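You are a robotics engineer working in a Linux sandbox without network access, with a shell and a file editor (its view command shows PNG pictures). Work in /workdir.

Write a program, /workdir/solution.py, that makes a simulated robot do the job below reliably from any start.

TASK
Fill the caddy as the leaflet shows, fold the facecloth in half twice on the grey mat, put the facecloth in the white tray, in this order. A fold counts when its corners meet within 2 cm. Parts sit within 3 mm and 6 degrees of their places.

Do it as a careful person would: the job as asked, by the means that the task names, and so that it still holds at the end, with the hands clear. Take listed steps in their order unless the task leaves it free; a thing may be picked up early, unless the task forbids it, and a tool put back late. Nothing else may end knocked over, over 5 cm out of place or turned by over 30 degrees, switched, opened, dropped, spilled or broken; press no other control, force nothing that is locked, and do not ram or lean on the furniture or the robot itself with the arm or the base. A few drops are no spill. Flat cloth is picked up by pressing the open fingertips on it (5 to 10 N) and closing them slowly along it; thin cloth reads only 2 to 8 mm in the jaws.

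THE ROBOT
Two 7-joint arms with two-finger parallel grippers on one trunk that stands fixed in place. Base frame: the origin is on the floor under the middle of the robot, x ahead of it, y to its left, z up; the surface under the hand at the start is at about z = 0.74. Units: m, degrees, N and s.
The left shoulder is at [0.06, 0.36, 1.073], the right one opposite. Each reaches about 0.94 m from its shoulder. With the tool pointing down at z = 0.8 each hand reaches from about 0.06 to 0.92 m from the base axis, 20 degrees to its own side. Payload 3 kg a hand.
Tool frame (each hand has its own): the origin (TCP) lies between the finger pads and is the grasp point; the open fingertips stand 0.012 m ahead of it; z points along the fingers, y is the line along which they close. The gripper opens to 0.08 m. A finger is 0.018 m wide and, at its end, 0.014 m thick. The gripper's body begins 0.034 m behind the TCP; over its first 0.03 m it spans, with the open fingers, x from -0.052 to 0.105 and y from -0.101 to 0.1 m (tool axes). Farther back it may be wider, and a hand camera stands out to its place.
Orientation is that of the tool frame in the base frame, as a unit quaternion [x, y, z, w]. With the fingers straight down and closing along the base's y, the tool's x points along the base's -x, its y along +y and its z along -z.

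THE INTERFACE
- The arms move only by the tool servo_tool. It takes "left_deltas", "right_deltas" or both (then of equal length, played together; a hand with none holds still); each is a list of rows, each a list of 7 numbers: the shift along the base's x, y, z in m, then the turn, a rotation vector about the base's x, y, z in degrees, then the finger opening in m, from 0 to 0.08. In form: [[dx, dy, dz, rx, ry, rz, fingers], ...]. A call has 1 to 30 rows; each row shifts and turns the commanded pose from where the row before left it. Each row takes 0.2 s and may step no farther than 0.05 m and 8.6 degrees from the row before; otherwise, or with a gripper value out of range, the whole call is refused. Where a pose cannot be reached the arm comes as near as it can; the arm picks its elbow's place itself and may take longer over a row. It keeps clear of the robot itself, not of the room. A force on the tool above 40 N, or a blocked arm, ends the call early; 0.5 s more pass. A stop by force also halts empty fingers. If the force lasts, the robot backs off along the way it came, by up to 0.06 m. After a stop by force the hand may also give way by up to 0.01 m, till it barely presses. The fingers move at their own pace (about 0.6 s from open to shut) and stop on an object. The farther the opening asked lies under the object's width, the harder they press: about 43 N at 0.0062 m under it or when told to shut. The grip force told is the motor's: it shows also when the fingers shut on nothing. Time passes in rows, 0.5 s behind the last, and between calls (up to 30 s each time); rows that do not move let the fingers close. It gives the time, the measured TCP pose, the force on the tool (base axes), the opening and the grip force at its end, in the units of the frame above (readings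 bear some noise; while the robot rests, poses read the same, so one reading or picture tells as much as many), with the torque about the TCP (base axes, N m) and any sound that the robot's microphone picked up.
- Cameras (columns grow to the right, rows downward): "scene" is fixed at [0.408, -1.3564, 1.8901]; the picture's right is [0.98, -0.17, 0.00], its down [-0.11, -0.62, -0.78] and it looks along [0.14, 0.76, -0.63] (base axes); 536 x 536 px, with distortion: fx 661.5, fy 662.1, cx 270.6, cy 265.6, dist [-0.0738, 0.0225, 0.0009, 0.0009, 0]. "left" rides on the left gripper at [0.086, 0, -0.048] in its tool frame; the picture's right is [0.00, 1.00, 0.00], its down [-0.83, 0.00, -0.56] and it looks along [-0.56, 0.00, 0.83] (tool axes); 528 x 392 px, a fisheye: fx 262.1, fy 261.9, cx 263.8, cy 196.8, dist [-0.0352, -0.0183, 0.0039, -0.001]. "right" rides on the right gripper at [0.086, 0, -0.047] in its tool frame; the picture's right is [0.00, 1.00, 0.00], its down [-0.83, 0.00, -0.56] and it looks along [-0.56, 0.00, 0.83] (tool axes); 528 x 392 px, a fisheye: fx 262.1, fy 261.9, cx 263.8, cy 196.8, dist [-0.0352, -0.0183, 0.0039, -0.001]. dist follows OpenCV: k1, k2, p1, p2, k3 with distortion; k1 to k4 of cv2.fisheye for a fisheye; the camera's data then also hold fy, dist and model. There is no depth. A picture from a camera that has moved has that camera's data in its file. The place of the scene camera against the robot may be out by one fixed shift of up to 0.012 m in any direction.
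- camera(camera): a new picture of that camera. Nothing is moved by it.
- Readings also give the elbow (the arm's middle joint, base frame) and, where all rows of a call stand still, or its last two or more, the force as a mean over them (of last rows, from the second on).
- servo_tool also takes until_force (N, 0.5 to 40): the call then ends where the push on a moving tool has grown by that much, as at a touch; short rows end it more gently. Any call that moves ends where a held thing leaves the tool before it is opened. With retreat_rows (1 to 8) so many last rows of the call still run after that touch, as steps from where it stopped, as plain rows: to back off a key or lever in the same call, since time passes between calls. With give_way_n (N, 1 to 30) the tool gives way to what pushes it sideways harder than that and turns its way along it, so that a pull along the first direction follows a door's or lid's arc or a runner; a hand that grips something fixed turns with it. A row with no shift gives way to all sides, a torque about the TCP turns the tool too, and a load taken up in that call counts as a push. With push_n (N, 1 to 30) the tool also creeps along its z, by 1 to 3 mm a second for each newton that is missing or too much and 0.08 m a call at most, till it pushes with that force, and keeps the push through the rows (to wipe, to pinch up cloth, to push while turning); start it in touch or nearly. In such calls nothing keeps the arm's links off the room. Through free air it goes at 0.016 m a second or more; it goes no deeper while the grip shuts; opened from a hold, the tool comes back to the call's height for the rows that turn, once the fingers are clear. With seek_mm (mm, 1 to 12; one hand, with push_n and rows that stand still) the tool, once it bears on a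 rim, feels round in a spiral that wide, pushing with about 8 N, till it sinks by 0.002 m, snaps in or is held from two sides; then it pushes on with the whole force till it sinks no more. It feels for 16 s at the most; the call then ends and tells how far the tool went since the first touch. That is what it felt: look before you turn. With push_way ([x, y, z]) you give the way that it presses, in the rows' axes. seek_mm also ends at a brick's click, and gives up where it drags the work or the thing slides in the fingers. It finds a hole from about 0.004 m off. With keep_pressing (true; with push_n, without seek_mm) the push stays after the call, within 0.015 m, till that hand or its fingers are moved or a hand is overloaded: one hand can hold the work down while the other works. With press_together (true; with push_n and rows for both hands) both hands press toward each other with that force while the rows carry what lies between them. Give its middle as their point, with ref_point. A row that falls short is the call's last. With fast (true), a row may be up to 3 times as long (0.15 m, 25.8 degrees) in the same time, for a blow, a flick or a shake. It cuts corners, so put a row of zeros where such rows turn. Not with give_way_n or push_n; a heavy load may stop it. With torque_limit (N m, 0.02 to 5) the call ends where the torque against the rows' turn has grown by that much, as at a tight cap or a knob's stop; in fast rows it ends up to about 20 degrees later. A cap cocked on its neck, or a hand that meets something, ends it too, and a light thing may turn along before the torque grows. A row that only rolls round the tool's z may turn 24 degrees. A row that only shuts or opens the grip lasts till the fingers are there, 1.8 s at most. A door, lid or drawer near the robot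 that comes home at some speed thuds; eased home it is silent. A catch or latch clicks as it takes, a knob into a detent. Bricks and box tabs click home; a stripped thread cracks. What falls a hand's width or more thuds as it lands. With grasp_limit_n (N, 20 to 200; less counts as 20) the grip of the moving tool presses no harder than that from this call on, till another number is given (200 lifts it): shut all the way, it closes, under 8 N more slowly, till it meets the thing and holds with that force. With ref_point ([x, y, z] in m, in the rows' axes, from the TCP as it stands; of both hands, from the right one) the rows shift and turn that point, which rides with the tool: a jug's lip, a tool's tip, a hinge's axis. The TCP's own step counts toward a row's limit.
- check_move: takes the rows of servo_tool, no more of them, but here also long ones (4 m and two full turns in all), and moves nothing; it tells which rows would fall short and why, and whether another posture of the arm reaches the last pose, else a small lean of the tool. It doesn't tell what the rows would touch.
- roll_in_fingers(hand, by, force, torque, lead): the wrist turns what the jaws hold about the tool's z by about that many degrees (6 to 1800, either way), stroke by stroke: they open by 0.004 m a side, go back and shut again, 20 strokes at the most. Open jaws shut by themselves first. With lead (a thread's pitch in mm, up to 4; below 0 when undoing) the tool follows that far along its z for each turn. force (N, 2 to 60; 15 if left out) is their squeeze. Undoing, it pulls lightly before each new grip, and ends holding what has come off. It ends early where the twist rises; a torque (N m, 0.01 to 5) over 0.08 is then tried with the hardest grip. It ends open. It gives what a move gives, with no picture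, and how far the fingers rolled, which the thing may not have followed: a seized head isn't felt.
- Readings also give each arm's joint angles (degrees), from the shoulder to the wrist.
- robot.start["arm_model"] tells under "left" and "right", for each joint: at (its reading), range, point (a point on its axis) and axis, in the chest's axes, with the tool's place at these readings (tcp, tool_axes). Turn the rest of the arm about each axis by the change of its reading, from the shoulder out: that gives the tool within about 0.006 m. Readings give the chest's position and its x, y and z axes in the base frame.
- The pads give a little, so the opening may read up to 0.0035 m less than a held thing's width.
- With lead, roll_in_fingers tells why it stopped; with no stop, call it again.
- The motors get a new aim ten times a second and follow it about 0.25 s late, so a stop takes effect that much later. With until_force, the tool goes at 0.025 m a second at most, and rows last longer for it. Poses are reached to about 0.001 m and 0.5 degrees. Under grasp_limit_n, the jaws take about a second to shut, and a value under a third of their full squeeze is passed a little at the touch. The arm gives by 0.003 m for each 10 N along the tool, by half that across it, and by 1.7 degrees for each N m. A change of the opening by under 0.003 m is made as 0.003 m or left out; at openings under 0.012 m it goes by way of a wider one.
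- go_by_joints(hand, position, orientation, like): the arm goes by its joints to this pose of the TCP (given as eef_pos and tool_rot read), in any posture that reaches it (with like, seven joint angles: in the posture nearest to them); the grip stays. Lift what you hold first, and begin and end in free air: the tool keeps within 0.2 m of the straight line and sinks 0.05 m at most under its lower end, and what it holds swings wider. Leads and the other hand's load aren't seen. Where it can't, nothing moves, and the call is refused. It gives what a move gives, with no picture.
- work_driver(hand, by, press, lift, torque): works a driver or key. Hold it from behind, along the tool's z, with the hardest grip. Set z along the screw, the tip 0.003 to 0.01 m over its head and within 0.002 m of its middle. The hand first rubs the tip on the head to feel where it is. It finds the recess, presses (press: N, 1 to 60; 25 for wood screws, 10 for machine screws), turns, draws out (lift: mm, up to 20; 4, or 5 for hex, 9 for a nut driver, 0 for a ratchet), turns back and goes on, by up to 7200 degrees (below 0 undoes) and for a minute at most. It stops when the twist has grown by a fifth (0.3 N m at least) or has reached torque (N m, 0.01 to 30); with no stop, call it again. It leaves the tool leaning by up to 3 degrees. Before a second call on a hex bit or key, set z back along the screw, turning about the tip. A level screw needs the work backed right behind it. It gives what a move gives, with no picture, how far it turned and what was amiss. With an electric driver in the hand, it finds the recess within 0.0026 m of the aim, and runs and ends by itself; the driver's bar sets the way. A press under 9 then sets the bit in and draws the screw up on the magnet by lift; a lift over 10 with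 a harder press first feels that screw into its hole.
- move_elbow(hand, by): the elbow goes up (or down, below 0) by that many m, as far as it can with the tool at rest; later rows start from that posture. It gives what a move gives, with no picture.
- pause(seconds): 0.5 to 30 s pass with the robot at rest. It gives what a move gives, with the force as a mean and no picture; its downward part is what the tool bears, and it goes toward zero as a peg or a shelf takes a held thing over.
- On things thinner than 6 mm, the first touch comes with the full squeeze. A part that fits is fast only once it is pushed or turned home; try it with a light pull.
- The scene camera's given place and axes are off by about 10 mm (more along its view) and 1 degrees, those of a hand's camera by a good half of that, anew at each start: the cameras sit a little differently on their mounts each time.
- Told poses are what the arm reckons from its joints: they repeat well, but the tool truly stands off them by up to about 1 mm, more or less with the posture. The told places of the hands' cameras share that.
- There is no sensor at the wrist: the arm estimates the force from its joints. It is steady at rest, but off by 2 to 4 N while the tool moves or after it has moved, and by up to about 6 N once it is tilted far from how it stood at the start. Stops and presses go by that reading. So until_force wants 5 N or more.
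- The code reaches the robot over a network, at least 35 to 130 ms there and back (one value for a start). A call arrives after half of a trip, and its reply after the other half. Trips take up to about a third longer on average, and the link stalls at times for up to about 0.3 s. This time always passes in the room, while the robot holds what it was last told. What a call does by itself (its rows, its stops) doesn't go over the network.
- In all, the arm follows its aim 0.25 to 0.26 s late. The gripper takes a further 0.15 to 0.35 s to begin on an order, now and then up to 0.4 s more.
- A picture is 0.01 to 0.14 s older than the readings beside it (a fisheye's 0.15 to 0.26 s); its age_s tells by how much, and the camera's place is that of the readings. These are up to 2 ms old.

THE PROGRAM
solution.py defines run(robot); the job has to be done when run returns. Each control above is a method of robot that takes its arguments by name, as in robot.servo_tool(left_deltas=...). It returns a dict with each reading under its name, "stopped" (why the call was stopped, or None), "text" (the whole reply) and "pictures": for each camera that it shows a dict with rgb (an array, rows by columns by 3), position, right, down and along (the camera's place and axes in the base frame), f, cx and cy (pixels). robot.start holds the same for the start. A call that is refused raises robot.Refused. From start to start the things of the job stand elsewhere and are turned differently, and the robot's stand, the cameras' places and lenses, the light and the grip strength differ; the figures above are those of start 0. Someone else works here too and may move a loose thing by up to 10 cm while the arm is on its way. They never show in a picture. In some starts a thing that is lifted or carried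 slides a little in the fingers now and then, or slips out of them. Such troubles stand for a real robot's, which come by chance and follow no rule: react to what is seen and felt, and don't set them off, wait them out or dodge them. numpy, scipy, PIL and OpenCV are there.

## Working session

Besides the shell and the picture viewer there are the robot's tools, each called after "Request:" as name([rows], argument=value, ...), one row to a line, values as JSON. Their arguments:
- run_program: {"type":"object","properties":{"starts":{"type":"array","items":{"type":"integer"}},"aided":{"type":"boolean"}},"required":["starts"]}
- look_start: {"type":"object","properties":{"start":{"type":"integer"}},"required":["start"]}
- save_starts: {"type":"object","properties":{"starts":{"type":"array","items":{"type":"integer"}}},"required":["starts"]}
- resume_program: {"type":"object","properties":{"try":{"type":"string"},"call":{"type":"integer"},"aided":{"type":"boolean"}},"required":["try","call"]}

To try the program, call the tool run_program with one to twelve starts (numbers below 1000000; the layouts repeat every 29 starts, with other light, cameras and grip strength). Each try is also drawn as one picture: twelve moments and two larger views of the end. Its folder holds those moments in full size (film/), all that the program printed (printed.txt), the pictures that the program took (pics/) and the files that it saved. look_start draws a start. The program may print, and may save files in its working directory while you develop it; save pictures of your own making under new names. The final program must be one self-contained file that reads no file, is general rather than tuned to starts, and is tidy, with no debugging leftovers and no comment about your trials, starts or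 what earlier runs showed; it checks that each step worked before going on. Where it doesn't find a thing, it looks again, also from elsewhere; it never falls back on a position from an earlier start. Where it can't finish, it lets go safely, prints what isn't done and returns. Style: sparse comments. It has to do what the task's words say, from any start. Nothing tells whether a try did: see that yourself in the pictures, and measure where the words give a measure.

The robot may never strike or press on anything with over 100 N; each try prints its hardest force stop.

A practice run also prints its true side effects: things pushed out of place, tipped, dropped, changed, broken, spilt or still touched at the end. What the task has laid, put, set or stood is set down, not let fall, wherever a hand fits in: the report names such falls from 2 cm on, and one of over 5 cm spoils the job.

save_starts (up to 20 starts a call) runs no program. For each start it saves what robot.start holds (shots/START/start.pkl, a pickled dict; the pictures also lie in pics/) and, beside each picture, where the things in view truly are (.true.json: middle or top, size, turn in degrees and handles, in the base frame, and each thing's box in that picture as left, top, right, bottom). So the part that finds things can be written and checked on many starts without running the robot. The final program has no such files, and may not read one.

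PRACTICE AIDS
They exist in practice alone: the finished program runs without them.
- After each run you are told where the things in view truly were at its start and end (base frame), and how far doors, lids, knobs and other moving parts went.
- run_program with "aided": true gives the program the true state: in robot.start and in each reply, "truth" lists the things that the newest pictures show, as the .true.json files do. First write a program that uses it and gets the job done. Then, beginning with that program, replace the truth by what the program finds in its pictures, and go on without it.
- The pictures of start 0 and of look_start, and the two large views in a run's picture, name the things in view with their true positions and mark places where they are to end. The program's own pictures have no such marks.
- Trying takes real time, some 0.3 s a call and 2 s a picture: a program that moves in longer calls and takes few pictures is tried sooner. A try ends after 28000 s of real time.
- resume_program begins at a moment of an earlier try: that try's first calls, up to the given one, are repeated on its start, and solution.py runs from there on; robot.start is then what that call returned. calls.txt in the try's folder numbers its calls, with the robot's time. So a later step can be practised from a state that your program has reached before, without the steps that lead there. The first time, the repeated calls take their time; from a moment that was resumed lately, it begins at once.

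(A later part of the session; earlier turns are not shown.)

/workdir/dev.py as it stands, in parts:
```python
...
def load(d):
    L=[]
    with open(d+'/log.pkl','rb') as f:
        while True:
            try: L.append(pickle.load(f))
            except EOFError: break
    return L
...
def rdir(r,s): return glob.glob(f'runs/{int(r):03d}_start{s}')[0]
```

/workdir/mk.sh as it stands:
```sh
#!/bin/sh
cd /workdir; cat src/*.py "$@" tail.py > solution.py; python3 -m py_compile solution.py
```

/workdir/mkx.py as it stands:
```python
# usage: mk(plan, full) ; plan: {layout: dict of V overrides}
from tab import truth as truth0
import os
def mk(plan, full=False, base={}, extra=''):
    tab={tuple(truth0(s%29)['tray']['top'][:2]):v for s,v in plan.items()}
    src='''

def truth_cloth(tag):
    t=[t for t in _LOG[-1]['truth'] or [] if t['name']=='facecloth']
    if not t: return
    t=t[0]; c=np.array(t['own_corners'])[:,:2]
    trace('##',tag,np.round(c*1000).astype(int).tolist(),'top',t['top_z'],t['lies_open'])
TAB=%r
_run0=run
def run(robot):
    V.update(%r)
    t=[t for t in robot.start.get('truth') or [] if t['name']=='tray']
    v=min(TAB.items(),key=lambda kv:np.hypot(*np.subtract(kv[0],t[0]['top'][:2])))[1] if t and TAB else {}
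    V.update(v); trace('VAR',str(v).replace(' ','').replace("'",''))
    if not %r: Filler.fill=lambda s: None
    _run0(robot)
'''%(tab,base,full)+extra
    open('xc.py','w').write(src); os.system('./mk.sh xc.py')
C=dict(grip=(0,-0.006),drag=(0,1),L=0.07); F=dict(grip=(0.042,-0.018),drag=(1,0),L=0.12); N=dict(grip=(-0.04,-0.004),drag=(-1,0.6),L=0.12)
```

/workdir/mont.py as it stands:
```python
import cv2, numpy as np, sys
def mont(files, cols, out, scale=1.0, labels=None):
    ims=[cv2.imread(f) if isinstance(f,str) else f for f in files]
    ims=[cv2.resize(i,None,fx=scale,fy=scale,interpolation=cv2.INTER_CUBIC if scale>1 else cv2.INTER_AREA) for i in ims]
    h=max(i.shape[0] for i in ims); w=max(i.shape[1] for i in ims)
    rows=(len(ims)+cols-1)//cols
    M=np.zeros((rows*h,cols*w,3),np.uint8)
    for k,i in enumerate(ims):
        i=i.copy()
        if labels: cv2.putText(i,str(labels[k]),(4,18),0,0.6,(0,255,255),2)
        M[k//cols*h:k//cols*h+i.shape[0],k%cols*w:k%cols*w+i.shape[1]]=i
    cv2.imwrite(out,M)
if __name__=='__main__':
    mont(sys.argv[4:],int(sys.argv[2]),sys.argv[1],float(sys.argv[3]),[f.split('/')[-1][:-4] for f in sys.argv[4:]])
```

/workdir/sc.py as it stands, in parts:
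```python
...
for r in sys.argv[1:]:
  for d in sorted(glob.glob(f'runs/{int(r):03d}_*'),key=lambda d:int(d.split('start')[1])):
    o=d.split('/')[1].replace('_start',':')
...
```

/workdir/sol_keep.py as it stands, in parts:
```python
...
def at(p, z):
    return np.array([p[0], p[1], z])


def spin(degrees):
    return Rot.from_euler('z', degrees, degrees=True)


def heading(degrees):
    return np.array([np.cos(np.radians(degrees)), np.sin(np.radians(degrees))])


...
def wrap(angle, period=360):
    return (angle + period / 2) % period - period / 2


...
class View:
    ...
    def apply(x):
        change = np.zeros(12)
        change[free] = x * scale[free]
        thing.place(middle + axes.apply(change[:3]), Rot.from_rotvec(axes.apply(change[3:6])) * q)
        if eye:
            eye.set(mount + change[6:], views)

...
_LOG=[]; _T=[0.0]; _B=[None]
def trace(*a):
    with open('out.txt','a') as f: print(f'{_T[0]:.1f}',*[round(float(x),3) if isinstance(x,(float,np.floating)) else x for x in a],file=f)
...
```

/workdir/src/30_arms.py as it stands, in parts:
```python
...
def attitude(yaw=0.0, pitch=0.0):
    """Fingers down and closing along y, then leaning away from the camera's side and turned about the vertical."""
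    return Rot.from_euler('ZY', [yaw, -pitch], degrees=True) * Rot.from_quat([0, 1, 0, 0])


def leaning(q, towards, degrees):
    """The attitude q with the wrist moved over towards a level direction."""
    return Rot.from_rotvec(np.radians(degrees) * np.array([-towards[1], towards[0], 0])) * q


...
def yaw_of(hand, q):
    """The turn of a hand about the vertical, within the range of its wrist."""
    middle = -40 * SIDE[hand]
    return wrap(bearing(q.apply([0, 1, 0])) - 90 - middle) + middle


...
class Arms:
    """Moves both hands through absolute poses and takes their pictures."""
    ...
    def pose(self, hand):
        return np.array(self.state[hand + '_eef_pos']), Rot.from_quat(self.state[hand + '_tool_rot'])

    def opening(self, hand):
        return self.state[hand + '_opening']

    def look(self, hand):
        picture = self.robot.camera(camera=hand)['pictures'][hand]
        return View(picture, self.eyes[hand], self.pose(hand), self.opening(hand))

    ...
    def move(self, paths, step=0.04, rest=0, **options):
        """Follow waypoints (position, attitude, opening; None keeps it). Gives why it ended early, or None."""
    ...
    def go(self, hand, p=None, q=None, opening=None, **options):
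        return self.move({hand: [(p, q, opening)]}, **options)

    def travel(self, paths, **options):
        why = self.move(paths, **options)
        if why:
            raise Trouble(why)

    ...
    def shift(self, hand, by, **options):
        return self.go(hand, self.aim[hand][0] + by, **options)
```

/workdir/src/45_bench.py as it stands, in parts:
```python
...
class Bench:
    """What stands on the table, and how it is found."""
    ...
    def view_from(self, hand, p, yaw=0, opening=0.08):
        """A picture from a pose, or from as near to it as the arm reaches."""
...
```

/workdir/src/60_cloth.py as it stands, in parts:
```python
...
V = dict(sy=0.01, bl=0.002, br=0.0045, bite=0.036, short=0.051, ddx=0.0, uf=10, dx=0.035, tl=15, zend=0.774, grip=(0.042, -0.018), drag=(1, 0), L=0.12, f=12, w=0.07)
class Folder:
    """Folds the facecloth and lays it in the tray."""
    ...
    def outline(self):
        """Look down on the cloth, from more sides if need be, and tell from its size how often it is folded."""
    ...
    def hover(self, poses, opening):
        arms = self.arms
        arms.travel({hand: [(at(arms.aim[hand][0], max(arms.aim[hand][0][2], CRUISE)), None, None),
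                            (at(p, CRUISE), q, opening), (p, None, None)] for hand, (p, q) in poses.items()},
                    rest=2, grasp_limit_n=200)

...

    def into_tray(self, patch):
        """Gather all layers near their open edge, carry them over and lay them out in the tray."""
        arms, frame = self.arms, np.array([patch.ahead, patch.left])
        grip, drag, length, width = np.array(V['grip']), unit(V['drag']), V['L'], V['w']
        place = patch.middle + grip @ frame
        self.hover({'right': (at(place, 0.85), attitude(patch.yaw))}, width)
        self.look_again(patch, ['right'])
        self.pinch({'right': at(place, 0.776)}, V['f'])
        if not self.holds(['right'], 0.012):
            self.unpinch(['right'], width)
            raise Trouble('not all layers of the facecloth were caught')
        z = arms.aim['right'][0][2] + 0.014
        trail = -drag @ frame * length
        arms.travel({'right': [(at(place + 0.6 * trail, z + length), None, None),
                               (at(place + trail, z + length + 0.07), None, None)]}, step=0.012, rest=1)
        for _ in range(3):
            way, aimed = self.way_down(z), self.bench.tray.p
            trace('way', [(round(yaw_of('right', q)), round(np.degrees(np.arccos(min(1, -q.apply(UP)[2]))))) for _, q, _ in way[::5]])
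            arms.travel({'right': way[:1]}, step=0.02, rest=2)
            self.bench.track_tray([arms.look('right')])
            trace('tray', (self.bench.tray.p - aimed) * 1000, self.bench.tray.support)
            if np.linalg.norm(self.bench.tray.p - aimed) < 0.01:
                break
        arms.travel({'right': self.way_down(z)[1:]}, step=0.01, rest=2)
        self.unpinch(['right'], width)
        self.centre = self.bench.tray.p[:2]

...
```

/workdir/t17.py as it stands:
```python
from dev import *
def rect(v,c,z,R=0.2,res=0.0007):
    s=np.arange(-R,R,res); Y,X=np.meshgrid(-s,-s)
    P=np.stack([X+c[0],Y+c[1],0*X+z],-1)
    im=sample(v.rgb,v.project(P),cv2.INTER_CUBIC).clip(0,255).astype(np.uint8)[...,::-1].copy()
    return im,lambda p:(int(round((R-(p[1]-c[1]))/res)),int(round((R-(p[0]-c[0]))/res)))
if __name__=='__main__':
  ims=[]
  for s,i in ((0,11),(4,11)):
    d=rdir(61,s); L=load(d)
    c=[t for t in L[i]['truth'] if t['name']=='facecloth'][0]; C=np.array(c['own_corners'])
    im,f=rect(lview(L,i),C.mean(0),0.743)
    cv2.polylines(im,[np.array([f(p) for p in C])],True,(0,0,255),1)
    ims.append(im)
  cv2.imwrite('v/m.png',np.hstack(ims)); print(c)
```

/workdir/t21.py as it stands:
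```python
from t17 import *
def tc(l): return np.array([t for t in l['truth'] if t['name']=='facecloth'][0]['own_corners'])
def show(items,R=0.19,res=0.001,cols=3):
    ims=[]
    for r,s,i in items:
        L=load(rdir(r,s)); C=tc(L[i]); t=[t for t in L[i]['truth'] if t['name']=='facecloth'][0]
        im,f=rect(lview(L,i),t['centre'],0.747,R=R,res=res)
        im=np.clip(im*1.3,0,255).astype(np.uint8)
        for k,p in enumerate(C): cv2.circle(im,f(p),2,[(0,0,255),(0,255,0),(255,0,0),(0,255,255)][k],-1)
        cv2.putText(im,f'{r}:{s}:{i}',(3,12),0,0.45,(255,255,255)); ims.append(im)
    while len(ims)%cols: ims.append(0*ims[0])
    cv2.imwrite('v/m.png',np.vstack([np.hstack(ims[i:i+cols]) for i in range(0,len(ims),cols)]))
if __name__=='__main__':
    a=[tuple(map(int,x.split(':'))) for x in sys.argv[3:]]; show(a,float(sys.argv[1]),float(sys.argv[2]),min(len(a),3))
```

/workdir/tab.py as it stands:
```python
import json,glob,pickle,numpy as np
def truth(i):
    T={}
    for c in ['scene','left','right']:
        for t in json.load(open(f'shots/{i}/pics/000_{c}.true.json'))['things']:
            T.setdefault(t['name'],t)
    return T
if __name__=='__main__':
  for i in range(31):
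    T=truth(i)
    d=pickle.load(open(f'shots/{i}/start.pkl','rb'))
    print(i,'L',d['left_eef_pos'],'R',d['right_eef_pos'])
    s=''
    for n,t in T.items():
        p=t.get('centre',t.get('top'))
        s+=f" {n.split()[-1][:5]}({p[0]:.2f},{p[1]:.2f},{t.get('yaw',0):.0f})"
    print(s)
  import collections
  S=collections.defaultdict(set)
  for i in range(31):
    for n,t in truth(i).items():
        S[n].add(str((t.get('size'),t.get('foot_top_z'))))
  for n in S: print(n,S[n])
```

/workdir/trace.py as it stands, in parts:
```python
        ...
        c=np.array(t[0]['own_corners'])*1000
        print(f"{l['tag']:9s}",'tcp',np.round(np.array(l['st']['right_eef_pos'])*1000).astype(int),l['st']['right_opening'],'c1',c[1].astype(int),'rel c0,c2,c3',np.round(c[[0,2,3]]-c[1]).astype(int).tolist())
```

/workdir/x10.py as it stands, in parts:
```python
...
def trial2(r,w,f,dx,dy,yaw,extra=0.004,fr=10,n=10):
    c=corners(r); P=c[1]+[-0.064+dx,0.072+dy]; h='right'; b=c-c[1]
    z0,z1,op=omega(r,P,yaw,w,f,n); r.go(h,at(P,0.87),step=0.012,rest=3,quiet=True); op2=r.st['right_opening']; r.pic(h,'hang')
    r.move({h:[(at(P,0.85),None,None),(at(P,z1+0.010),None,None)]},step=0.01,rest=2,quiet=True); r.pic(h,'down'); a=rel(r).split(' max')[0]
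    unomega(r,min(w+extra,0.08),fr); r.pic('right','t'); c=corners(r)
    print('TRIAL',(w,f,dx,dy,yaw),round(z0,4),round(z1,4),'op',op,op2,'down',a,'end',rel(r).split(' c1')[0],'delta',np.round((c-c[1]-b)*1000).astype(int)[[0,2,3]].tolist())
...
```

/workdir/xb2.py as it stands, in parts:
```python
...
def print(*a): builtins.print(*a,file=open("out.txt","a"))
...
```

Request:
run_program(starts=[90,92,94,96,100,103,106,111,112,114], aided=true)

```text
start 90: the program ran to its end; ended at 173 s after 75 calls; force stops 0; side effects: none; picture: runs/067_start90/film.png
truly, at the start (base frame, m): manicure caddy middle [0.776, 0.211, 0.752], turned -96.0 degrees; hand mist bottle middle [0.568, 0.383, 0.783], turned 156.0 degrees; cotton pad jar middle [0.571, 0.227, 0.765], turned 38.0 degrees; buffer block middle [0.747, 0.382, 0.782], turned 96.0 degrees; hand balm tub middle [0.645, 0.261, 0.766], turned 168.0 degrees; finger bowl middle [0.561, 0.314, 0.757], turned -100.0 degrees; cuticle oil dropper middle [0.657, 0.135, 0.775], turned 173.0 degrees; scrubbing brush middle [0.562, 0.109, 0.752], turned -53.0 degrees; wooden jar lid middle [0.581, -0.396, 0.753], turned -5.0 degrees; facecloth middle [0.739, -0.105, 0.743], its own corners [[0.591, 0.05, 0.743], [0.594, -0.252, 0.743], [0.878, -0.254, 0.743], [0.874, 0.047, 0.744]], 100% lying open; grey mat top [0.695, -0.11, 0.74], turned -90.0 degrees; tray top [0.822, -0.437, 0.744], turned -79.0 degrees
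truly, at the end (base frame, m): manicure caddy middle [0.776, 0.211, 0.752], turned -96.0 degrees; hand mist bottle middle [0.568, 0.383, 0.783], turned 156.0 degrees; cotton pad jar middle [0.571, 0.227, 0.765], turned 38.0 degrees; buffer block middle [0.747, 0.382, 0.782], turned 96.0 degrees; hand balm tub middle [0.645, 0.261, 0.766], turned 168.0 degrees; finger bowl middle [0.561, 0.314, 0.757], turned -100.0 degrees; cuticle oil dropper middle [0.657, 0.135, 0.775], turned 173.0 degrees; scrubbing brush middle [0.562, 0.109, 0.752], turned -53.0 degrees; wooden jar lid middle [0.581, -0.396, 0.753], turned -5.0 degrees; facecloth middle [0.817, -0.437, 0.761], its own corners [[0.773, -0.508, 0.764], [0.769, -0.496, 0.747], [0.771, -0.521, 0.748], [0.766, -0.515, 0.757]], 27% lying open; grey mat top [0.695, -0.11, 0.74], turned -90.0 degrees; tray top [0.822, -0.437, 0.744], turned -79.0 degrees; white tray middle [0.822, -0.437, 0.755], turned -79.0 degrees

start 92: the program ran to its end; ended at 185 s after 77 calls; force stops 0; side effects: none; picture: runs/067_start92/film.png
truly, at the start (base frame, m): manicure caddy middle [0.818, 0.366, 0.752], turned -85.0 degrees; hand mist bottle middle [0.643, 0.298, 0.783], turned 116.0 degrees; cotton pad jar middle [0.635, 0.431, 0.765], turned -77.0 degrees; buffer block middle [0.594, 0.527, 0.782], turned -106.0 degrees; hand balm tub middle [0.557, 0.369, 0.766], turned -144.0 degrees; finger bowl middle [0.58, 0.612, 0.757], turned 117.0 degrees; cuticle oil dropper middle [0.561, 0.285, 0.775], turned 55.0 degrees; scrubbing brush middle [0.808, 0.573, 0.752], turned -81.0 degrees; wooden jar lid middle [0.584, -0.189, 0.753], turned -175.0 degrees; facecloth middle [0.741, 0.045,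 0.743], its own corners [[0.599, 0.205, 0.743], [0.59, -0.096, 0.743], [0.873, -0.11, 0.743], [0.882, 0.191, 0.744]], 100% lying open; grey mat top [0.695, 0.04, 0.74], turned -90.0 degrees; tray top [0.77, -0.32, 0.744], turned -68.0 degrees; white tray middle [0.77, -0.32, 0.755], turned -68.0 degrees
truly, at the end (base frame, m): manicure caddy middle [0.818, 0.366, 0.752], turned -85.0 degrees; hand mist bottle middle [0.643, 0.298, 0.783], turned 116.0 degrees; cotton pad jar middle [0.635, 0.431, 0.765], turned -77.0 degrees; buffer block middle [0.594, 0.527, 0.782], turned -106.0 degrees; hand balm tub middle [0.557, 0.369, 0.766], turned -144.0 degrees; finger bowl middle [0.58, 0.612, 0.757], turned 117.0 degrees; cuticle oil dropper middle [0.561, 0.285, 0.775], turned 55.0 degrees; scrubbing brush middle [0.808, 0.573, 0.752], turned -81.0 degrees; wooden jar lid middle [0.584, -0.189, 0.753], turned -175.0 degrees; facecloth middle [0.77, -0.316, 0.762], its own corners [[0.85, -0.333, 0.764], [0.85, -0.341, 0.747], [0.861, -0.343, 0.752], [0.851, -0.353, 0.759]], 26% lying open; grey mat top [0.695, 0.04, 0.74], turned -90.0 degrees; white tray middle [0.77, -0.32, 0.755], turned -68.0 degrees
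the facecloth does not lie neatly')
<run_path>.Trouble: the facecloth does not lie neatly

start 94: the program ran to its end; ended at 178 s after 74 calls; force stops 0; side effects: none; picture: runs/067_start94/film.png
truly, at the start (base frame, m): manicure caddy middle [0.803, 0.163, 0.752], turned 81.0 degrees; hand mist bottle middle [0.731, 0.386, 0.783], turned -117.0 degrees; cotton pad jar middle [0.666, 0.211, 0.765], turned 91.0 degrees; buffer block middle [0.659, 0.341, 0.782], turned -15.0 degrees; hand balm tub middle [0.634, 0.101, 0.766], turned 119.0 degrees; finger bowl middle [0.569, 0.308, 0.757], turned 112.0 degrees; cuticle oil dropper middle [0.639, 0.275, 0.775], turned -141.0 degrees; scrubbing brush middle [0.569, 0.164, 0.752], turned -78.0 degrees; wooden jar lid middle [0.664, -0.465, 0.753], turned 122.0 degrees; facecloth middle [0.719, -0.202, 0.743], its own corners [[0.572, -0.046, 0.743], [0.573, -0.347, 0.743], [0.856, -0.352, 0.743], [0.856, -0.051, 0.744]], 100% lying open; grey mat top [0.695, -0.16, 0.74], turned -90.0 degrees; tray top [0.84, -0.488, 0.744], turned -106.0 degrees
truly, at the end (base frame, m): manicure caddy middle [0.803, 0.163, 0.752], turned 81.0 degrees; hand mist bottle middle [0.731, 0.386, 0.783], turned -117.0 degrees; cotton pad jar middle [0.666, 0.211, 0.765], turned 91.0 degrees; buffer block middle [0.659, 0.341, 0.782], turned -15.0 degrees; hand balm tub middle [0.634, 0.101, 0.766], turned 119.0 degrees; finger bowl middle [0.569, 0.308, 0.757], turned 112.0 degrees; cuticle oil dropper middle [0.639, 0.275, 0.775], turned -141.0 degrees; scrubbing brush middle [0.569, 0.164, 0.752], turned -78.0 degrees; wooden jar lid middle [0.664, -0.465, 0.753], turned 122.0 degrees; facecloth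 middle [0.842, -0.496, 0.759], its own corners [[0.779, -0.439, 0.759], [0.821, -0.443, 0.748], [0.775, -0.418, 0.747], [0.78, -0.423, 0.753]], 29% lying open; grey mat top [0.695, -0.16, 0.74], turned -90.0 degrees; tray top [0.84, -0.488, 0.744], turned -106.0 degrees; white tray middle [0.84, -0.488, 0.755], turned -106.0 degrees
the facecloth does not lie neatly')
<run_path>.Trouble: the facecloth does not lie neatly

start 96: the program ran to its end; ended at 161 s after 73 calls; force stops 0; side effects: none; picture: runs/067_start96/film.png
truly, at the start (base frame, m): manicure caddy middle [0.823, 0.326, 0.752], turned 90.0 degrees; hand mist bottle middle [0.581, 0.398, 0.783], turned 177.0 degrees; cotton pad jar middle [0.674, 0.418, 0.765], turned -111.0 degrees; buffer block middle [0.714, 0.274, 0.782], turned 125.0 degrees; hand balm tub middle [0.787, 0.144, 0.766], turned -58.0 degrees; finger bowl middle [0.676, 0.145, 0.757], turned 105.0 degrees; cuticle oil dropper middle [0.591, 0.186, 0.775], turned -161.0 degrees; scrubbing brush middle [0.592, 0.309, 0.752], turned 111.0 degrees; wooden jar lid middle [0.555, -0.436, 0.753], turned -141.0 degrees; facecloth middle [0.734, -0.079, 0.743], its own corners [[0.598, 0.086, 0.743], [0.578, -0.214, 0.743], [0.861, -0.238, 0.743], [0.88, 0.062, 0.744]], 100% lying open; grey mat top [0.695, -0.06, 0.74], turned -90.0 degrees; tray top [0.739, -0.363, 0.744], turned -74.0 degrees; white tray middle [0.739, -0.363, 0.755], turned -74.0 degrees
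truly, at the end (base frame, m): manicure caddy middle [0.823, 0.326, 0.752], turned 90.0 degrees; hand mist bottle middle [0.581, 0.398, 0.783], turned 177.0 degrees; cotton pad jar middle [0.674, 0.418, 0.765], turned -111.0 degrees; buffer block middle [0.714, 0.274, 0.782], turned 125.0 degrees; hand balm tub middle [0.787, 0.144, 0.766], turned -58.0 degrees; finger bowl middle [0.676, 0.145, 0.757], turned 105.0 degrees; cuticle oil dropper middle [0.591, 0.186, 0.775], turned -161.0 degrees; scrubbing brush middle [0.592, 0.309, 0.752], turned 111.0 degrees; wooden jar lid middle [0.555, -0.436, 0.753], turned -141.0 degrees; facecloth middle [0.739, -0.363, 0.759], its own corners [[0.814, -0.409, 0.763], [0.831, -0.391, 0.751], [0.814, -0.419, 0.754], [0.817, -0.403, 0.761]], 27% lying open; grey mat top [0.695, -0.06, 0.74], turned -90.0 degrees; tray top [0.739, -0.363, 0.744], turned -74.0 degrees; white tray middle [0.739, -0.363, 0.755], turned -74.0 degrees

start 100: the program ran to its end; ended at 195 s after 92 calls; force stops 0; side effects: none; picture: runs/067_start100/film.png
truly, at the start (base frame, m): manicure caddy middle [0.823, 0.269, 0.752], turned -90.0 degrees; hand mist bottle middle [0.559, 0.397, 0.783], turned 90.0 degrees; cotton pad jar middle [0.659, 0.272, 0.765], turned 93.0 degrees; buffer block middle [0.598, 0.265, 0.782], turned -128.0 degrees; hand balm tub middle [0.663, 0.484, 0.766], turned -68.0 degrees; finger bowl middle [0.628, 0.37, 0.757], turned 26.0 degrees; cuticle oil dropper middle [0.721, 0.142, 0.775], turned 175.0 degrees; scrubbing brush middle [0.595, 0.159, 0.752], turned -133.0 degrees; wooden jar lid middle [0.546, -0.328, 0.753], turned 177.0 degrees; facecloth middle [0.715, -0.109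, 0.744], its own corners [[0.559, 0.037, 0.743], [0.584, -0.257, 0.766], [0.859, -0.252, 0.743], [0.842, 0.048, 0.744]], 100% lying open; grey mat top [0.695, -0.06, 0.74], turned -90.0 degrees; tray top [0.712, -0.355, 0.744], turned -100.0 degrees; white tray middle [0.712, -0.355, 0.755], turned -100.0 degrees
truly, at the end (base frame, m): manicure caddy middle [0.823, 0.269, 0.752], turned -90.0 degrees; hand mist bottle middle [0.559, 0.397, 0.783], turned 90.0 degrees; cotton pad jar middle [0.659, 0.272, 0.765], turned 93.0 degrees; buffer block middle [0.598, 0.265, 0.782], turned -128.0 degrees; hand balm tub middle [0.663, 0.484, 0.766], turned -68.0 degrees; finger bowl middle [0.628, 0.37, 0.757], turned 26.0 degrees; cuticle oil dropper middle [0.721, 0.142, 0.775], turned 175.0 degrees; scrubbing brush middle [0.595, 0.159, 0.752], turned -133.0 degrees; wooden jar lid middle [0.546, -0.328, 0.753], turned 177.0 degrees; facecloth middle [0.715, -0.357, 0.762], its own corners [[0.764, -0.422, 0.765], [0.769, -0.421, 0.747], [0.777, -0.423, 0.752], [0.76, -0.434, 0.757]], 25% lying open; grey mat top [0.695, -0.06, 0.74], turned -90.0 degrees; white tray middle [0.712, -0.355, 0.755], turned -100.0 degrees
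the facecloth does not lie neatly')
<run_path>.Trouble: the facecloth does not lie neatly

start 103: the program ran to its end; ended at 160 s after 73 calls; force stops 0; side effects: none; picture: runs/067_start103/film.png
truly, at the start (base frame, m): manicure caddy middle [0.752, 0.221, 0.752], turned 92.0 degrees; hand mist bottle middle [0.841, 0.385, 0.783], turned 78.0 degrees; cotton pad jar middle [0.812, 0.491, 0.765], turned -120.0 degrees; buffer block middle [0.749, 0.4, 0.782], turned 4.0 degrees; hand balm tub middle [0.564, 0.354, 0.766], turned 49.0 degrees; finger bowl middle [0.578, 0.503, 0.757], turned -29.0 degrees; cuticle oil dropper middle [0.62, 0.294, 0.775], turned -128.0 degrees; scrubbing brush middle [0.598, 0.151, 0.752], turned 126.0 degrees; wooden jar lid middle [0.593, -0.416, 0.753], turned -78.0 degrees; facecloth middle [0.707, -0.082, 0.743], its own corners [[0.543, 0.056, 0.743], [0.579, -0.243, 0.743], [0.861, -0.215, 0.743], [0.826, 0.083, 0.744]], 100% lying open; grey mat top [0.695, -0.06, 0.74], turned -90.0 degrees; tray top [0.788, -0.383, 0.744], turned -72.0 degrees; white tray middle [0.788, -0.383, 0.755], turned -72.0 degrees
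truly, at the end (base frame, m): manicure caddy middle [0.752, 0.221, 0.752], turned 92.0 degrees; hand mist bottle middle [0.841, 0.385, 0.783], turned 78.0 degrees; cotton pad jar middle [0.812, 0.491, 0.765], turned -120.0 degrees; buffer block middle [0.749, 0.4, 0.782], turned 4.0 degrees; hand balm tub middle [0.564, 0.354, 0.766], turned 49.0 degrees; finger bowl middle [0.578, 0.503, 0.757], turned -29.0 degrees; cuticle oil dropper middle [0.62, 0.294, 0.775], turned -128.0 degrees; scrubbing brush middle [0.598, 0.151, 0.752], turned 126.0 degrees; wooden jar lid middle [0.593, -0.416, 0.753], turned -78.0 degrees; facecloth middle [0.788, -0.385, 0.758], its own corners [[0.866, -0.41, 0.765], [0.869, -0.419, 0.747], [0.88, -0.417, 0.752], [0.875, -0.426, 0.759]], 27% lying open; grey mat top [0.695, -0.06, 0.74], turned -90.0 degrees; tray top [0.788, -0.383, 0.744], turned -72.0 degrees; white tray middle [0.788, -0.383, 0.755], turned -72.0 degrees

start 106: the program ran to its end; ended at 182 s after 75 calls; force stops 0; side effects: none; picture: runs/067_start106/film.png
truly, at the start (base frame, m): manicure caddy middle [0.801, 0.151, 0.752], turned -94.0 degrees; hand mist bottle middle [0.829, 0.358, 0.783], turned 142.0 degrees; cotton pad jar middle [0.59, 0.208, 0.765], turned -98.0 degrees; buffer block middle [0.675, 0.191, 0.782], turned -67.0 degrees; hand balm tub middle [0.643, 0.285, 0.766], turned -86.0 degrees; finger bowl middle [0.515, 0.296, 0.757], turned 120.0 degrees; cuticle oil dropper middle [0.714, 0.328, 0.775], turned 121.0 degrees; scrubbing brush middle [0.621, 0.051, 0.752], turned -73.0 degrees; wooden jar lid middle [0.615, -0.397, 0.753], turned 50.0 degrees; facecloth middle [0.713, -0.152, 0.743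], its own corners [[0.592, 0.024, 0.743], [0.547, -0.273, 0.743], [0.826, -0.321, 0.743], [0.87, -0.023, 0.744]], 100% lying open; grey mat top [0.695, -0.16, 0.74], turned -90.0 degrees; tray top [0.792, -0.474, 0.744], turned -102.0 degrees; white tray middle [0.792, -0.474, 0.755], turned -102.0 degrees
truly, at the end (base frame, m): manicure caddy middle [0.801, 0.151, 0.752], turned -94.0 degrees; hand mist bottle middle [0.829, 0.358, 0.783], turned 142.0 degrees; cotton pad jar middle [0.59, 0.208, 0.765], turned -98.0 degrees; buffer block middle [0.675, 0.191, 0.782], turned -67.0 degrees; hand balm tub middle [0.643, 0.285, 0.766], turned -86.0 degrees; finger bowl middle [0.515, 0.296, 0.757], turned 120.0 degrees; cuticle oil dropper middle [0.714, 0.328, 0.775], turned 121.0 degrees; scrubbing brush middle [0.621, 0.051, 0.752], turned -72.0 degrees; wooden jar lid middle [0.615, -0.397, 0.753], turned 50.0 degrees; facecloth middle [0.788, -0.467, 0.758], its own corners [[0.843, -0.535, 0.768], [0.832, -0.514, 0.746], [0.851, -0.541, 0.753], [0.838, -0.551, 0.759]], 28% lying open; grey mat top [0.695, -0.16, 0.74], turned -90.0 degrees; tray top [0.792, -0.474, 0.744], turned -102.0 degrees; white tray middle [0.792, -0.474, 0.755], turned -102.0 degrees

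start 111: the program ran to its end; ended at 175 s after 73 calls; force stops 0; side effects: none; picture: runs/067_start111/film.png
truly, at the start (base frame, m): manicure caddy middle [0.789, 0.262, 0.752], turned -85.0 degrees; hand mist bottle middle [0.596, 0.359, 0.783], turned -112.0 degrees; cotton pad jar middle [0.663, 0.27, 0.765], turned -13.0 degrees; buffer block middle [0.675, 0.187, 0.782], turned -11.0 degrees; hand balm tub middle [0.564, 0.215, 0.766], turned -46.0 degrees; finger bowl middle [0.746, 0.45, 0.757], turned -36.0 degrees; cuticle oil dropper middle [0.542, 0.35, 0.775], turned -130.0 degrees; scrubbing brush middle [0.635, 0.107, 0.752], turned 130.0 degrees; wooden jar lid middle [0.54, -0.427, 0.753], turned -79.0 degrees; facecloth middle [0.716, -0.131, 0.743], its own corners [[0.558, 0.013, 0.743], [0.581, -0.287, 0.743], [0.864, -0.271, 0.743], [0.841, 0.029, 0.744]], 100% lying open; grey mat top [0.695, -0.11, 0.74], turned -90.0 degrees; tray top [0.709, -0.396, 0.744], turned -90.0 degrees; white tray middle [0.709, -0.396, 0.755], turned -90.0 degrees
truly, at the end (base frame, m): manicure caddy middle [0.789, 0.262, 0.752], turned -85.0 degrees; hand mist bottle middle [0.596, 0.359, 0.783], turned -112.0 degrees; cotton pad jar middle [0.663, 0.27, 0.765], turned -13.0 degrees; buffer block middle [0.675, 0.187, 0.782], turned -11.0 degrees; hand balm tub middle [0.564, 0.215, 0.766], turned -46.0 degrees; finger bowl middle [0.746, 0.45, 0.757], turned -36.0 degrees; cuticle oil dropper middle [0.542, 0.35, 0.775], turned -130.0 degrees; scrubbing brush middle [0.635, 0.107, 0.752], turned 130.0 degrees; wooden jar lid middle [0.54, -0.427, 0.753], turned -79.0 degrees; facecloth middle [0.711, -0.396, 0.756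], its own corners [[0.774, -0.454, 0.764], [0.796, -0.446, 0.756], [0.774, -0.471, 0.752], [0.778, -0.453, 0.758]], 29% lying open; grey mat top [0.695, -0.11, 0.74], turned -90.0 degrees; tray top [0.709, -0.396, 0.744], turned -90.0 degrees; white tray middle [0.709, -0.396, 0.755], turned -90.0 degrees

start 112: the program ran to its end; ended at 170 s after 73 calls; force stops 0; side effects: none; picture: runs/067_start112/film.png
truly, at the start (base frame, m): manicure caddy middle [0.776, 0.332, 0.752], turned -97.0 degrees; hand mist bottle middle [0.64, 0.391, 0.783], turned 154.0 degrees; cotton pad jar middle [0.832, 0.083, 0.765], turned 73.0 degrees; buffer block middle [0.632, 0.154, 0.782], turned 178.0 degrees; hand balm tub middle [0.56, 0.09, 0.766], turned -67.0 degrees; finger bowl middle [0.567, 0.406, 0.757], turned 118.0 degrees; cuticle oil dropper middle [0.582, 0.29, 0.775], turned 141.0 degrees; scrubbing brush middle [0.586, 0.219, 0.752], turned -179.0 degrees; wooden jar lid middle [0.539, -0.348, 0.753], turned -177.0 degrees; facecloth middle [0.675, -0.118, 0.743], its own corners [[0.522, 0.032, 0.743], [0.535, -0.269, 0.743], [0.819, -0.262, 0.743], [0.805, 0.038, 0.744]], 100% lying open; grey mat top [0.695, -0.11, 0.74], turned -90.0 degrees; tray top [0.731, -0.43, 0.744], turned -77.0 degrees; white tray middle [0.731, -0.43, 0.755], turned -77.0 degrees
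truly, at the end (base frame, m): manicure caddy middle [0.776, 0.332, 0.752], turned -97.0 degrees; hand mist bottle middle [0.64, 0.391, 0.783], turned 154.0 degrees; cotton pad jar middle [0.832, 0.083, 0.765], turned 73.0 degrees; buffer block middle [0.632, 0.154, 0.782], turned 178.0 degrees; hand balm tub middle [0.56, 0.09, 0.766], turned -67.0 degrees; finger bowl middle [0.567, 0.406, 0.757], turned 118.0 degrees; cuticle oil dropper middle [0.582, 0.29, 0.775], turned 141.0 degrees; scrubbing brush middle [0.586, 0.219, 0.752], turned -179.0 degrees; wooden jar lid middle [0.539, -0.348, 0.753], turned -177.0 degrees; facecloth middle [0.722, -0.429, 0.757], its own corners [[0.796, -0.468, 0.765], [0.797, -0.477, 0.747], [0.81, -0.474, 0.752], [0.806, -0.482, 0.759]], 29% lying open; grey mat top [0.695, -0.11, 0.74], turned -90.0 degrees; tray top [0.731, -0.43, 0.744], turned -77.0 degrees; white tray middle [0.731, -0.43, 0.755], turned -77.0 degrees

start 114: the program ran to its end; ended at 187 s after 82 calls; force stops 0; side effects: none; picture: runs/067_start114/film.png
truly, at the start (base frame, m): manicure caddy middle [0.8, 0.335, 0.752], turned 77.0 degrees; hand mist bottle middle [0.633, 0.629, 0.783], turned 39.0 degrees; cotton pad jar middle [0.61, 0.367, 0.765], turned -2.0 degrees; buffer block middle [0.525, 0.371, 0.782], turned -5.0 degrees; hand balm tub middle [0.646, 0.292, 0.766], turned -33.0 degrees; finger bowl middle [0.565, 0.448, 0.757], turned -94.0 degrees; cuticle oil dropper middle [0.561, 0.595, 0.775], turned 171.0 degrees; scrubbing brush middle [0.563, 0.251, 0.752], turned 105.0 degrees; wooden jar lid middle [0.563, -0.192, 0.753], turned -153.0 degrees; facecloth middle [0.696, 0.039, 0.743], its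 own corners [[0.542, 0.189, 0.743], [0.556, -0.112, 0.743], [0.84, -0.106, 0.743], [0.826, 0.195, 0.744]], 100% lying open; grey mat top [0.695, 0.04, 0.74], turned -90.0 degrees; tray top [0.816, -0.249, 0.744], turned -89.0 degrees; white tray middle [0.816, -0.249, 0.755], turned -89.0 degrees
truly, at the end (base frame, m): manicure caddy middle [0.8, 0.335, 0.752], turned 77.0 degrees; hand mist bottle middle [0.633, 0.629, 0.783], turned 39.0 degrees; cotton pad jar middle [0.61, 0.367, 0.765], turned -2.0 degrees; buffer block middle [0.525, 0.371, 0.782], turned -5.0 degrees; hand balm tub middle [0.646, 0.292, 0.766], turned -33.0 degrees; finger bowl middle [0.565, 0.448, 0.757], turned -94.0 degrees; cuticle oil dropper middle [0.561, 0.595, 0.775], turned 171.0 degrees; scrubbing brush middle [0.563, 0.251, 0.752], turned 105.0 degrees; wooden jar lid middle [0.563, -0.192, 0.753], turned -153.0 degrees; facecloth middle [0.827, -0.241, 0.759], its own corners [[0.771, -0.307, 0.761], [0.795, -0.287, 0.747], [0.765, -0.313, 0.747], [0.757, -0.307, 0.752]], 27% lying open; grey mat top [0.695, 0.04, 0.74], turned -90.0 degrees; tray top [0.816, -0.249, 0.744], turned -89.0 degrees; white tray middle [0.816, -0.249, 0.755], turned -89.0 degrees; manicure leaflet middle [1.031, 0.063, 0.873], turned -90.0 degrees
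se Trouble('the facecloth was not found')
<run_path>.Trouble: the facecloth was not found
```

```bash
cd /workdir; python3 sc.py 67 | cut -c5-260; grep -h ' short \|UNTW' runs/067_*/out.txt | head
```

```text
90 {bl:.005,br:.007} op6.5,7.5 |1 L0,-6 R6,-5 op7.1 |2 c0(-6,2) c2(7,-5) c3(-3,-9) MAX 15 top 787 op16.7 [(-79,0),(-79,0)] |2 c0(13,1) c2(25,-5) c3(18,-8) MAX 25 top 799
92 {bl:.007,br:.007,bite:.04,short:.056,w:.06} op7.0,7.7 |1 L1,-5 R8,-3 op7.4 |2 c0(-8,5) c2(8,-4) c3(-6,-7) MAX 18 top 787 op15.7 [(22,0),(22,0)] |2 c0(0,8) c2(11,-2) c3(1,-12) MAX 20 top 798 !!<run_path>.Trouble: the facecloth does not lie neatly
94 {bl:.005,br:.0045,bite:.044,short:.061,uf:6} op4.3,4.7 |1 L3,-3 R16,-3 op9.4 |2 c0(3,20) c2(15,-3) c3(5,2) MAX 26 top 783 op15.3 [(165,33),(164,0)] |2 c0(42,-4) c2(46,-25) c3(41,-20) MAX 52 top 785 !!<run_path>.Trouble: the facecloth does not lie neatly
96 {bl:.007,br:.009,w:.06} op6.0,6.3 |1 L2,-19 R-29,-18 op7.2 |2 c0(-23,-8) c2(-26,-19) c3(-16,-6) MAX 32 top 782 op18.6 [(16,0),(16,0)] |2 c0(-17,-18) c2(-17,-28) c3(-14,-12) MAX 33 top 778
100 {bl:.005,br:.007,bite:.04,short:.056,uf:6} op6.0,6.7 |1 L2,-4 R7,-4 op7.6 |2 c0(-9,-4) c2(6,-3) c3(-8,-16) MAX 19 top 786 op18.6 [(-10,0),(-10,0)] |2 c0(-5,-1) c2(8,-2) c3(-9,-13) MAX 20 top 795 !!<run_path>.Trouble: the facecloth does not lie neatly
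103 {bl:.007,br:.007,bite:.044,short:.061} op5.9,7.4 |1 L4,-4 R10,-4 op7.2 |2 c0(-3,8) c2(11,-4) c3(2,-10) MAX 19 top 781 op18.2 [(18,0),(18,0)] |2 c0(-3,9) c2(11,2) c3(6,-7) MAX 18 top 78
106 {bl:.005,br:.0045,uf:6} op6.5,6.8 |1 L2,-1 R11,-2 op6.2 |2 c0(-2,4) c2(12,-1) c3(1,-12) MAX 16 top 791 op18.7 [(-11,0),(-11,0)] |2 c0(11,-21) c2(19,-27) c3(6,-37) MAX 37 top 781
111 {bl:.007,br:.009,bite:.04,short:.056} op6.2,4.2 |1 L4,-20 R-29,-18 op7.3 |2 c0(-19,-3) c2(-27,-20) c3(-14,-3) MAX 34 top 785 op16.7 [(0,0),(0,0)] |2 c0(-22,-8) c2(-22,-25) c3(-18,-7) MAX 33 top 786
112 {bl:.005,br:.007,bite:.044,short:.061,w:.06} op6.0,6.9 |1 L2,-4 R11,-4 op6.3 |2 c0(-3,9) c2(11,-3) c3(1,-9) MAX 18 top 782 op16.5 [(13,0),(13,0)] |2 c0(-1,9) c2(13,3) c3(9,-5) MAX 17 top 781
114 {bl:.007,br:.007} op4.3,4.3 |1 L4,-4 R15,-3 op6.7 |2 c0(4,10) c2(14,-3) c3(9,-4) MAX 16 top 79 op15.8 [(-90,0),(-90,0)] !!<run_path>.Trouble: the facecloth was not found
105.0 UNTWIST left [105.9, -23.9, -114.7, 114.2, -25.5, 58.2, 3.6]
```

```bash
cd /workdir; cat > t34.py <<'E'
from dev import *
import glob
for r in sys.argv[1:]:
  for d in sorted(glob.glob(f'runs/{int(r):03d}_*'),key=lambda d:int(d.split('start')[1])):
    L=load(d)
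    for l in L:
        if l['tag']=='into_tray' or l['tag']=='peek':
            t=[t for t in l['truth'] if t['name']=='facecloth']
            if not t: print(d,'unseen'); continue
            st=l['st']; p=np.array(st['right_eef_pos']); q=Rot.from_quat(st['right_tool_rot'])
            c=spin(-yaw_of('right',q)).apply(np.array(t[0]['own_corners'])-p)*1000
            print(d[5:].replace('_start',':'),'op',st['right_opening'],'g',st['right_grip_force'],np.round(c).astype(int).tolist())
E
python3 t34.py 63 64 67;  python3 t21.py 0.12 0.0007 67:90:-1 67:94:-1 67:106:-1 67:114:-1 67:92:-1 67:100:-1
```

```text
063:2 op 0.0162 g 30.7 [[21, -17, -26], [11, 0, -18], [22, -1, -14], [22, -12, -47]]
063:13 op 0.0154 g 38.2 [[19, -16, -30], [11, -1, -19], [24, -2, -15], [22, -16, -46]]
063:24 op 0.0161 g 37.9 [[22, -20, -24], [10, -1, -20], [25, -2, -20], [24, -24, -41]]
064:61 op 0.0189 g 14.8 [[58, -32, -13], [62, -13, -46], [75, -19, -38], [68, -29, -39]]
064:63 op 0.0122 g 33.5 [[27, 5, 5], [17, -13, -45], [29, -27, -33], [25, -2, 20]]
064:67 op 0.0209 g 19.6 [[41, -34, -7], [58, -2, -64], [71, -14, -49], [62, -29, -43]]
064:77 op 0.0161 g 27.9 [[93, -37, -17], [85, -31, -71], [98, -38, -68], [91, -54, -53]]
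064:82 op 0.0199 g 26.5 [[56, -34, -15], [57, -13, -57], [72, -20, -42], [61, -39, -39]]
064:83 op 0.016 g 23.2 [[17, -17, -23], [10, -10, -46], [26, -8, -37], [21, -19, -40]]
067:90 op 0.0163 g 26.6 [[13, -20, -21], [19, -14, -48], [26, -24, -41], [19, -27, -35]]
067:92 op 0.0141 g 23.0 [[12, -19, -21], [20, -13, -49], [27, -22, -42], [15, -28, -34]]
067:94 op 0.0122 g 23.4 [[22, -4, -7], [-23, -15, -47], [2, -14, -49], [5, -18, -34]]
067:96 op 0.018 g 23.5 [[15, -20, -30], [33, -14, -39], [10, -19, -51], [18, -15, -34]]
067:100 op 0.0178 g 27.7 [[18, -17, -23], [25, -4, -37], [32, -8, -31], [19, -21, -37]]
067:103 op 0.0175 g 36.5 [[15, -7, -15], [16, -8, -37], [27, -12, -34], [21, -18, -29]]
067:106 op 0.0178 g 28.2 [[17, -8, -18], [18, 1, -35], [31, -2, -24], [22, -13, -33]]
067:111 op 0.0161 g 38.4 [[19, -17, -20], [40, -11, -33], [22, -14, -49], [25, -11, -28]]
067:112 op 0.0162 g 34.5 [[15, -18, -21], [16, -15, -49], [28, -22, -43], [21, -26, -38]]
067:114 op 0.0149 g 28.2 [[13, -6, -14], [11, -9, -39], [28, -6, -30], [21, -14, -25]]
```

View /workdir/v/m.png

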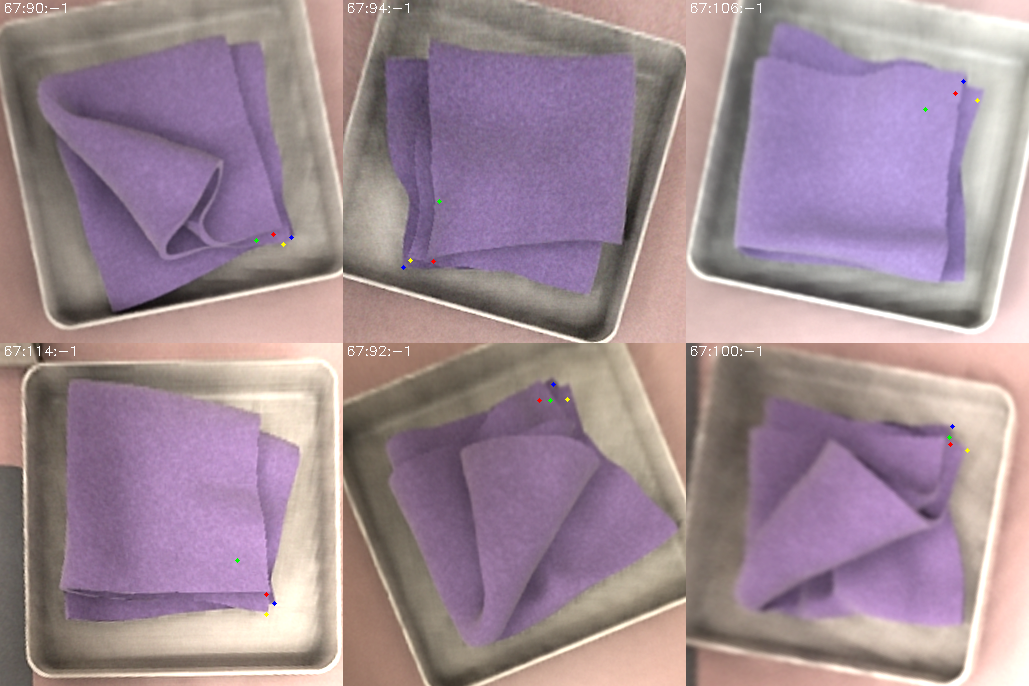

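```bash
cd /workdir; cat > xs.py <<'E'


def rel(tag, yaw=None, look=True, F=None):
    if look: F.arms.look('right')
    t=[t for t in _LOG[-1]['truth'] or [] if t['name']=='facecloth']
    if not t: trace('@@',tag,'unseen'); return
    t=t[0]; c=np.array(t['own_corners']); p,q=F.arms.pose('right'); R=spin(-(yaw_of('right',q) if yaw is None else yaw))
    m=np.round(R.apply(c-c[1])*1000).astype(int)
    trace('@@',tag,'c0',m[0].tolist(),'c2',m[2].tolist(),'c3',m[3].tolist(),'MAX',round(1000*max(np.linalg.norm((a-b)[:2]) for a in c for b in c)),'c1-tcp',np.round(R.apply(c[1]-p)*1000).astype(int).tolist(),'top',t['top_z'],t['lies_open'],'op',F.arms.opening('right'),'Fz',F.arms.state['right_contact_force'][2],'pic',len(_LOG)-1)

def spine(F, patch, centre, yaw, floor):
    arms, left, bite = F.arms, patch.left, V['sb']
    edge = patch.ends['left'] + V['sx'] * patch.ahead
    openings = np.r_[np.arange(bite + 0.01, 0.02, -0.004), 0]
    sl = np.sin(np.radians(V['sl']))
    q = leaning(attitude(patch.yaw), left, V['sl'])
    def scooping(opening, rise=0.0):
        half = max(opening, 0.016) / 2
        return at(edge + left * (half + 0.012 * sl - bite), V['sz'] + 0.012 - sl * half + rise)
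    F.hover({'right': (scooping(openings[0], 0.08), q)}, openings[0])
    arms.travel({'right': [(scooping(openings[0], 0.04), None, None)]})
    arms.go('right', scooping(openings[0]), step=0.006, rest=2)
    trace('down', arms.state['right_contact_force'])
    arms.move({'right': [(scooping(now), None, then) for now, then in zip(openings, np.r_[openings[1:], 0])]}, rest=3)
    arms.go('right', opening=0, rest=2)
    if V['peek']: rel('clamped', F=F)
    start = scooping(0)[:2]
    arms.travel({'right': [(at(start - left * 0.035, 0.83), None, None), (at(start - left * 0.1, 0.89), attitude(patch.yaw), None), (at(start - left * 0.1, 0.93), None, None)]}, step=0.012, rest=2)
    rel('hang', F=F)
    l2 = heading(yaw + 90); base = centre + V['sx'] * heading(yaw)
    way = [(at(base + l2 * y, floor + z), leaning(attitude(yaw), l2, lean), None) for y, z, lean in V['way']]
    arms.travel({'right': [(at(way[0][0], 0.93), way[0][1], None)]}, step=0.02, rest=3)
    arms.travel({'right': way}, step=0.01, rest=2)
    if V['peek']: rel('laid', F=F)
    arms.go('right', opening=V['so'], rest=4)
    arms.shift('right', at(V['sout'] * l2, 0.05), step=0.01)
    F.centre = centre

V.update(sb=0.045, sx=0.0, sl=14, sz=0.753, so=0.04, sout=0.005, peek=True,
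         way=[(-0.075, 0.15, 0), (-0.04, 0.125, 0), (0.0, 0.09, 3), (0.03, 0.05, 10), (0.042, 0.024, 14)])

def trials(F):
    b = F.bench; patch = F.outline(); rel('start', patch.yaw, False, F)
    for k, v in enumerate(TRIALS):
        V.update(v); trace('TRIAL', v)
        last = k == len(TRIALS) - 1
        yaw = wrap(b.tray.yaw + V.get('ty', 0), 90) if last else 0
        spine(F, patch, b.tray.p[:2] if last else b.mat.p[:2] + (-0.04, -0.07), yaw, 0.744 if last else 0.74)
        F.bench.view_from('right', at(F.centre - heading(yaw) * 0.01, 0.93), yaw); rel('end', yaw, False, F)
        if not last: patch = F.outline()
E
cat >> mkx.py <<'E'

def mkr(r,s,tag,nth,body,files=()):
    """resume harness: state at the nth picture with that tag"""
    from dev import load,rdir
    L=load(rdir(r,s)); l=[x for x in L if x['tag']==tag][nth]
    eye={h:(e[0].tolist(),e[1].tolist()) for h,e in l['eye'].items()}; th={n:(p.tolist(),q.tolist()) for n,(p,q) in l['things'].items()}
    cl=[t for t in l['truth'] if t['name']=='facecloth'][0]['centre'][:2]
    src='''

def truth_cloth(tag):
    t=[t for t in _LOG[-1]['truth'] or [] if t['name']=='facecloth']
    if not t: return
    t=t[0]; c=np.array(t['own_corners'])[:,:2]
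    trace('##',tag,np.round(c*1000).astype(int).tolist(),'top',t['top_z'],t['lies_open'])
def run(robot):
    b=Bench(Arms(robot))
    for h,(e,t) in %r.items(): b.arms.eyes[h].error=np.array(e); b.arms.eyes[h].table=np.array(t)
    for n,(p,q) in %r.items(): b.things[n].p=np.array(p); b.things[n].q=Rot.from_quat(q); b.found.add(n)
    F=Folder(b); F.centre=np.array(%r); F.folds=1
    body(F)
'''%(eye,th,cl)+body
    open('xc.py','w').write(src); os.system('./mk.sh '+' '.join(files)+' xc.py'); print('resume at',l['n'])
E
grep 'pic.*outline\|## ' runs/067_start103/out.txt | cut -c1-60; python3 -c "
from mkx import *
mkr(67,103,'outline',2,'TRIALS=[{},{},{}]\nbody=trials\n',['xs.py'])"
```

```text
56.3   pic 11 call 26 outline 
56.3 ## 0 [[543, 56], [579, -243], [861, -215], [826, 83]] t
99.9   pic 14 call 44 outline 
99.9 ## 1 [[662, 74], [662, -227], [672, -231], [666, 70]] t
121.4   pic 16 call 56 outline 
121.4 ## 2 [[664, -208], [667, -216], [678, -220], [669, -22
156.8   pic 19 call 72 outline 
156.8 ## 2 [[866, -410], [869, -419], [880, -417], [875, -42
resume at 56
```

Request:
resume_program(try="067_start103", call=56, aided=true)

```text
start 103: the program ran to its end; ended at 222 s after 51 calls; force stops 0; side effects: none; picture: runs/068_start103/film.png
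truly, at the start (base frame, m): manicure caddy middle [0.752, 0.221, 0.752], turned 92.0 degrees; hand mist bottle middle [0.841, 0.385, 0.783], turned 78.0 degrees; cotton pad jar middle [0.812, 0.491, 0.765], turned -120.0 degrees; buffer block middle [0.749, 0.4, 0.782], turned 4.0 degrees; hand balm tub middle [0.564, 0.354, 0.766], turned 49.0 degrees; finger bowl middle [0.578, 0.503, 0.757], turned -29.0 degrees; cuticle oil dropper middle [0.62, 0.294, 0.775], turned -128.0 degrees; scrubbing brush middle [0.598, 0.151, 0.752], turned 126.0 degrees; wooden jar lid middle [0.593, -0.416, 0.753], turned -78.0 degrees; facecloth middle [0.707, -0.082, 0.743], its own corners [[0.543, 0.056, 0.743], [0.579, -0.243, 0.743], [0.861, -0.215, 0.743], [0.826, 0.083, 0.744]], 100% lying open; grey mat top [0.695, -0.06, 0.74], turned -90.0 degrees; tray top [0.788, -0.383, 0.744], turned -72.0 degrees; white tray middle [0.788, -0.383, 0.755], turned -72.0 degrees
truly, at the end (base frame, m): manicure caddy middle [0.752, 0.221, 0.752], turned 92.0 degrees; hand mist bottle middle [0.841, 0.385, 0.783], turned 78.0 degrees; cotton pad jar middle [0.812, 0.491, 0.765], turned -120.0 degrees; buffer block middle [0.749, 0.4, 0.782], turned 4.0 degrees; hand balm tub middle [0.564, 0.354, 0.766], turned 49.0 degrees; finger bowl middle [0.578, 0.503, 0.757], turned -29.0 degrees; cuticle oil dropper middle [0.62, 0.294, 0.775], turned -128.0 degrees; scrubbing brush middle [0.598, 0.151, 0.752], turned 126.0 degrees; wooden jar lid middle [0.593, -0.416, 0.753], turned -78.0 degrees; facecloth middle [0.788, -0.388, 0.758], its own corners [[0.866, -0.421, 0.769], [0.868, -0.431, 0.747], [0.887, -0.42, 0.749], [0.87, -0.446, 0.756]], 28% lying open; grey mat top [0.695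, -0.06, 0.74], turned -90.0 degrees; tray top [0.788, -0.383, 0.744], turned -72.0 degrees; white tray middle [0.788, -0.383, 0.755], turned -72.0 degrees
```

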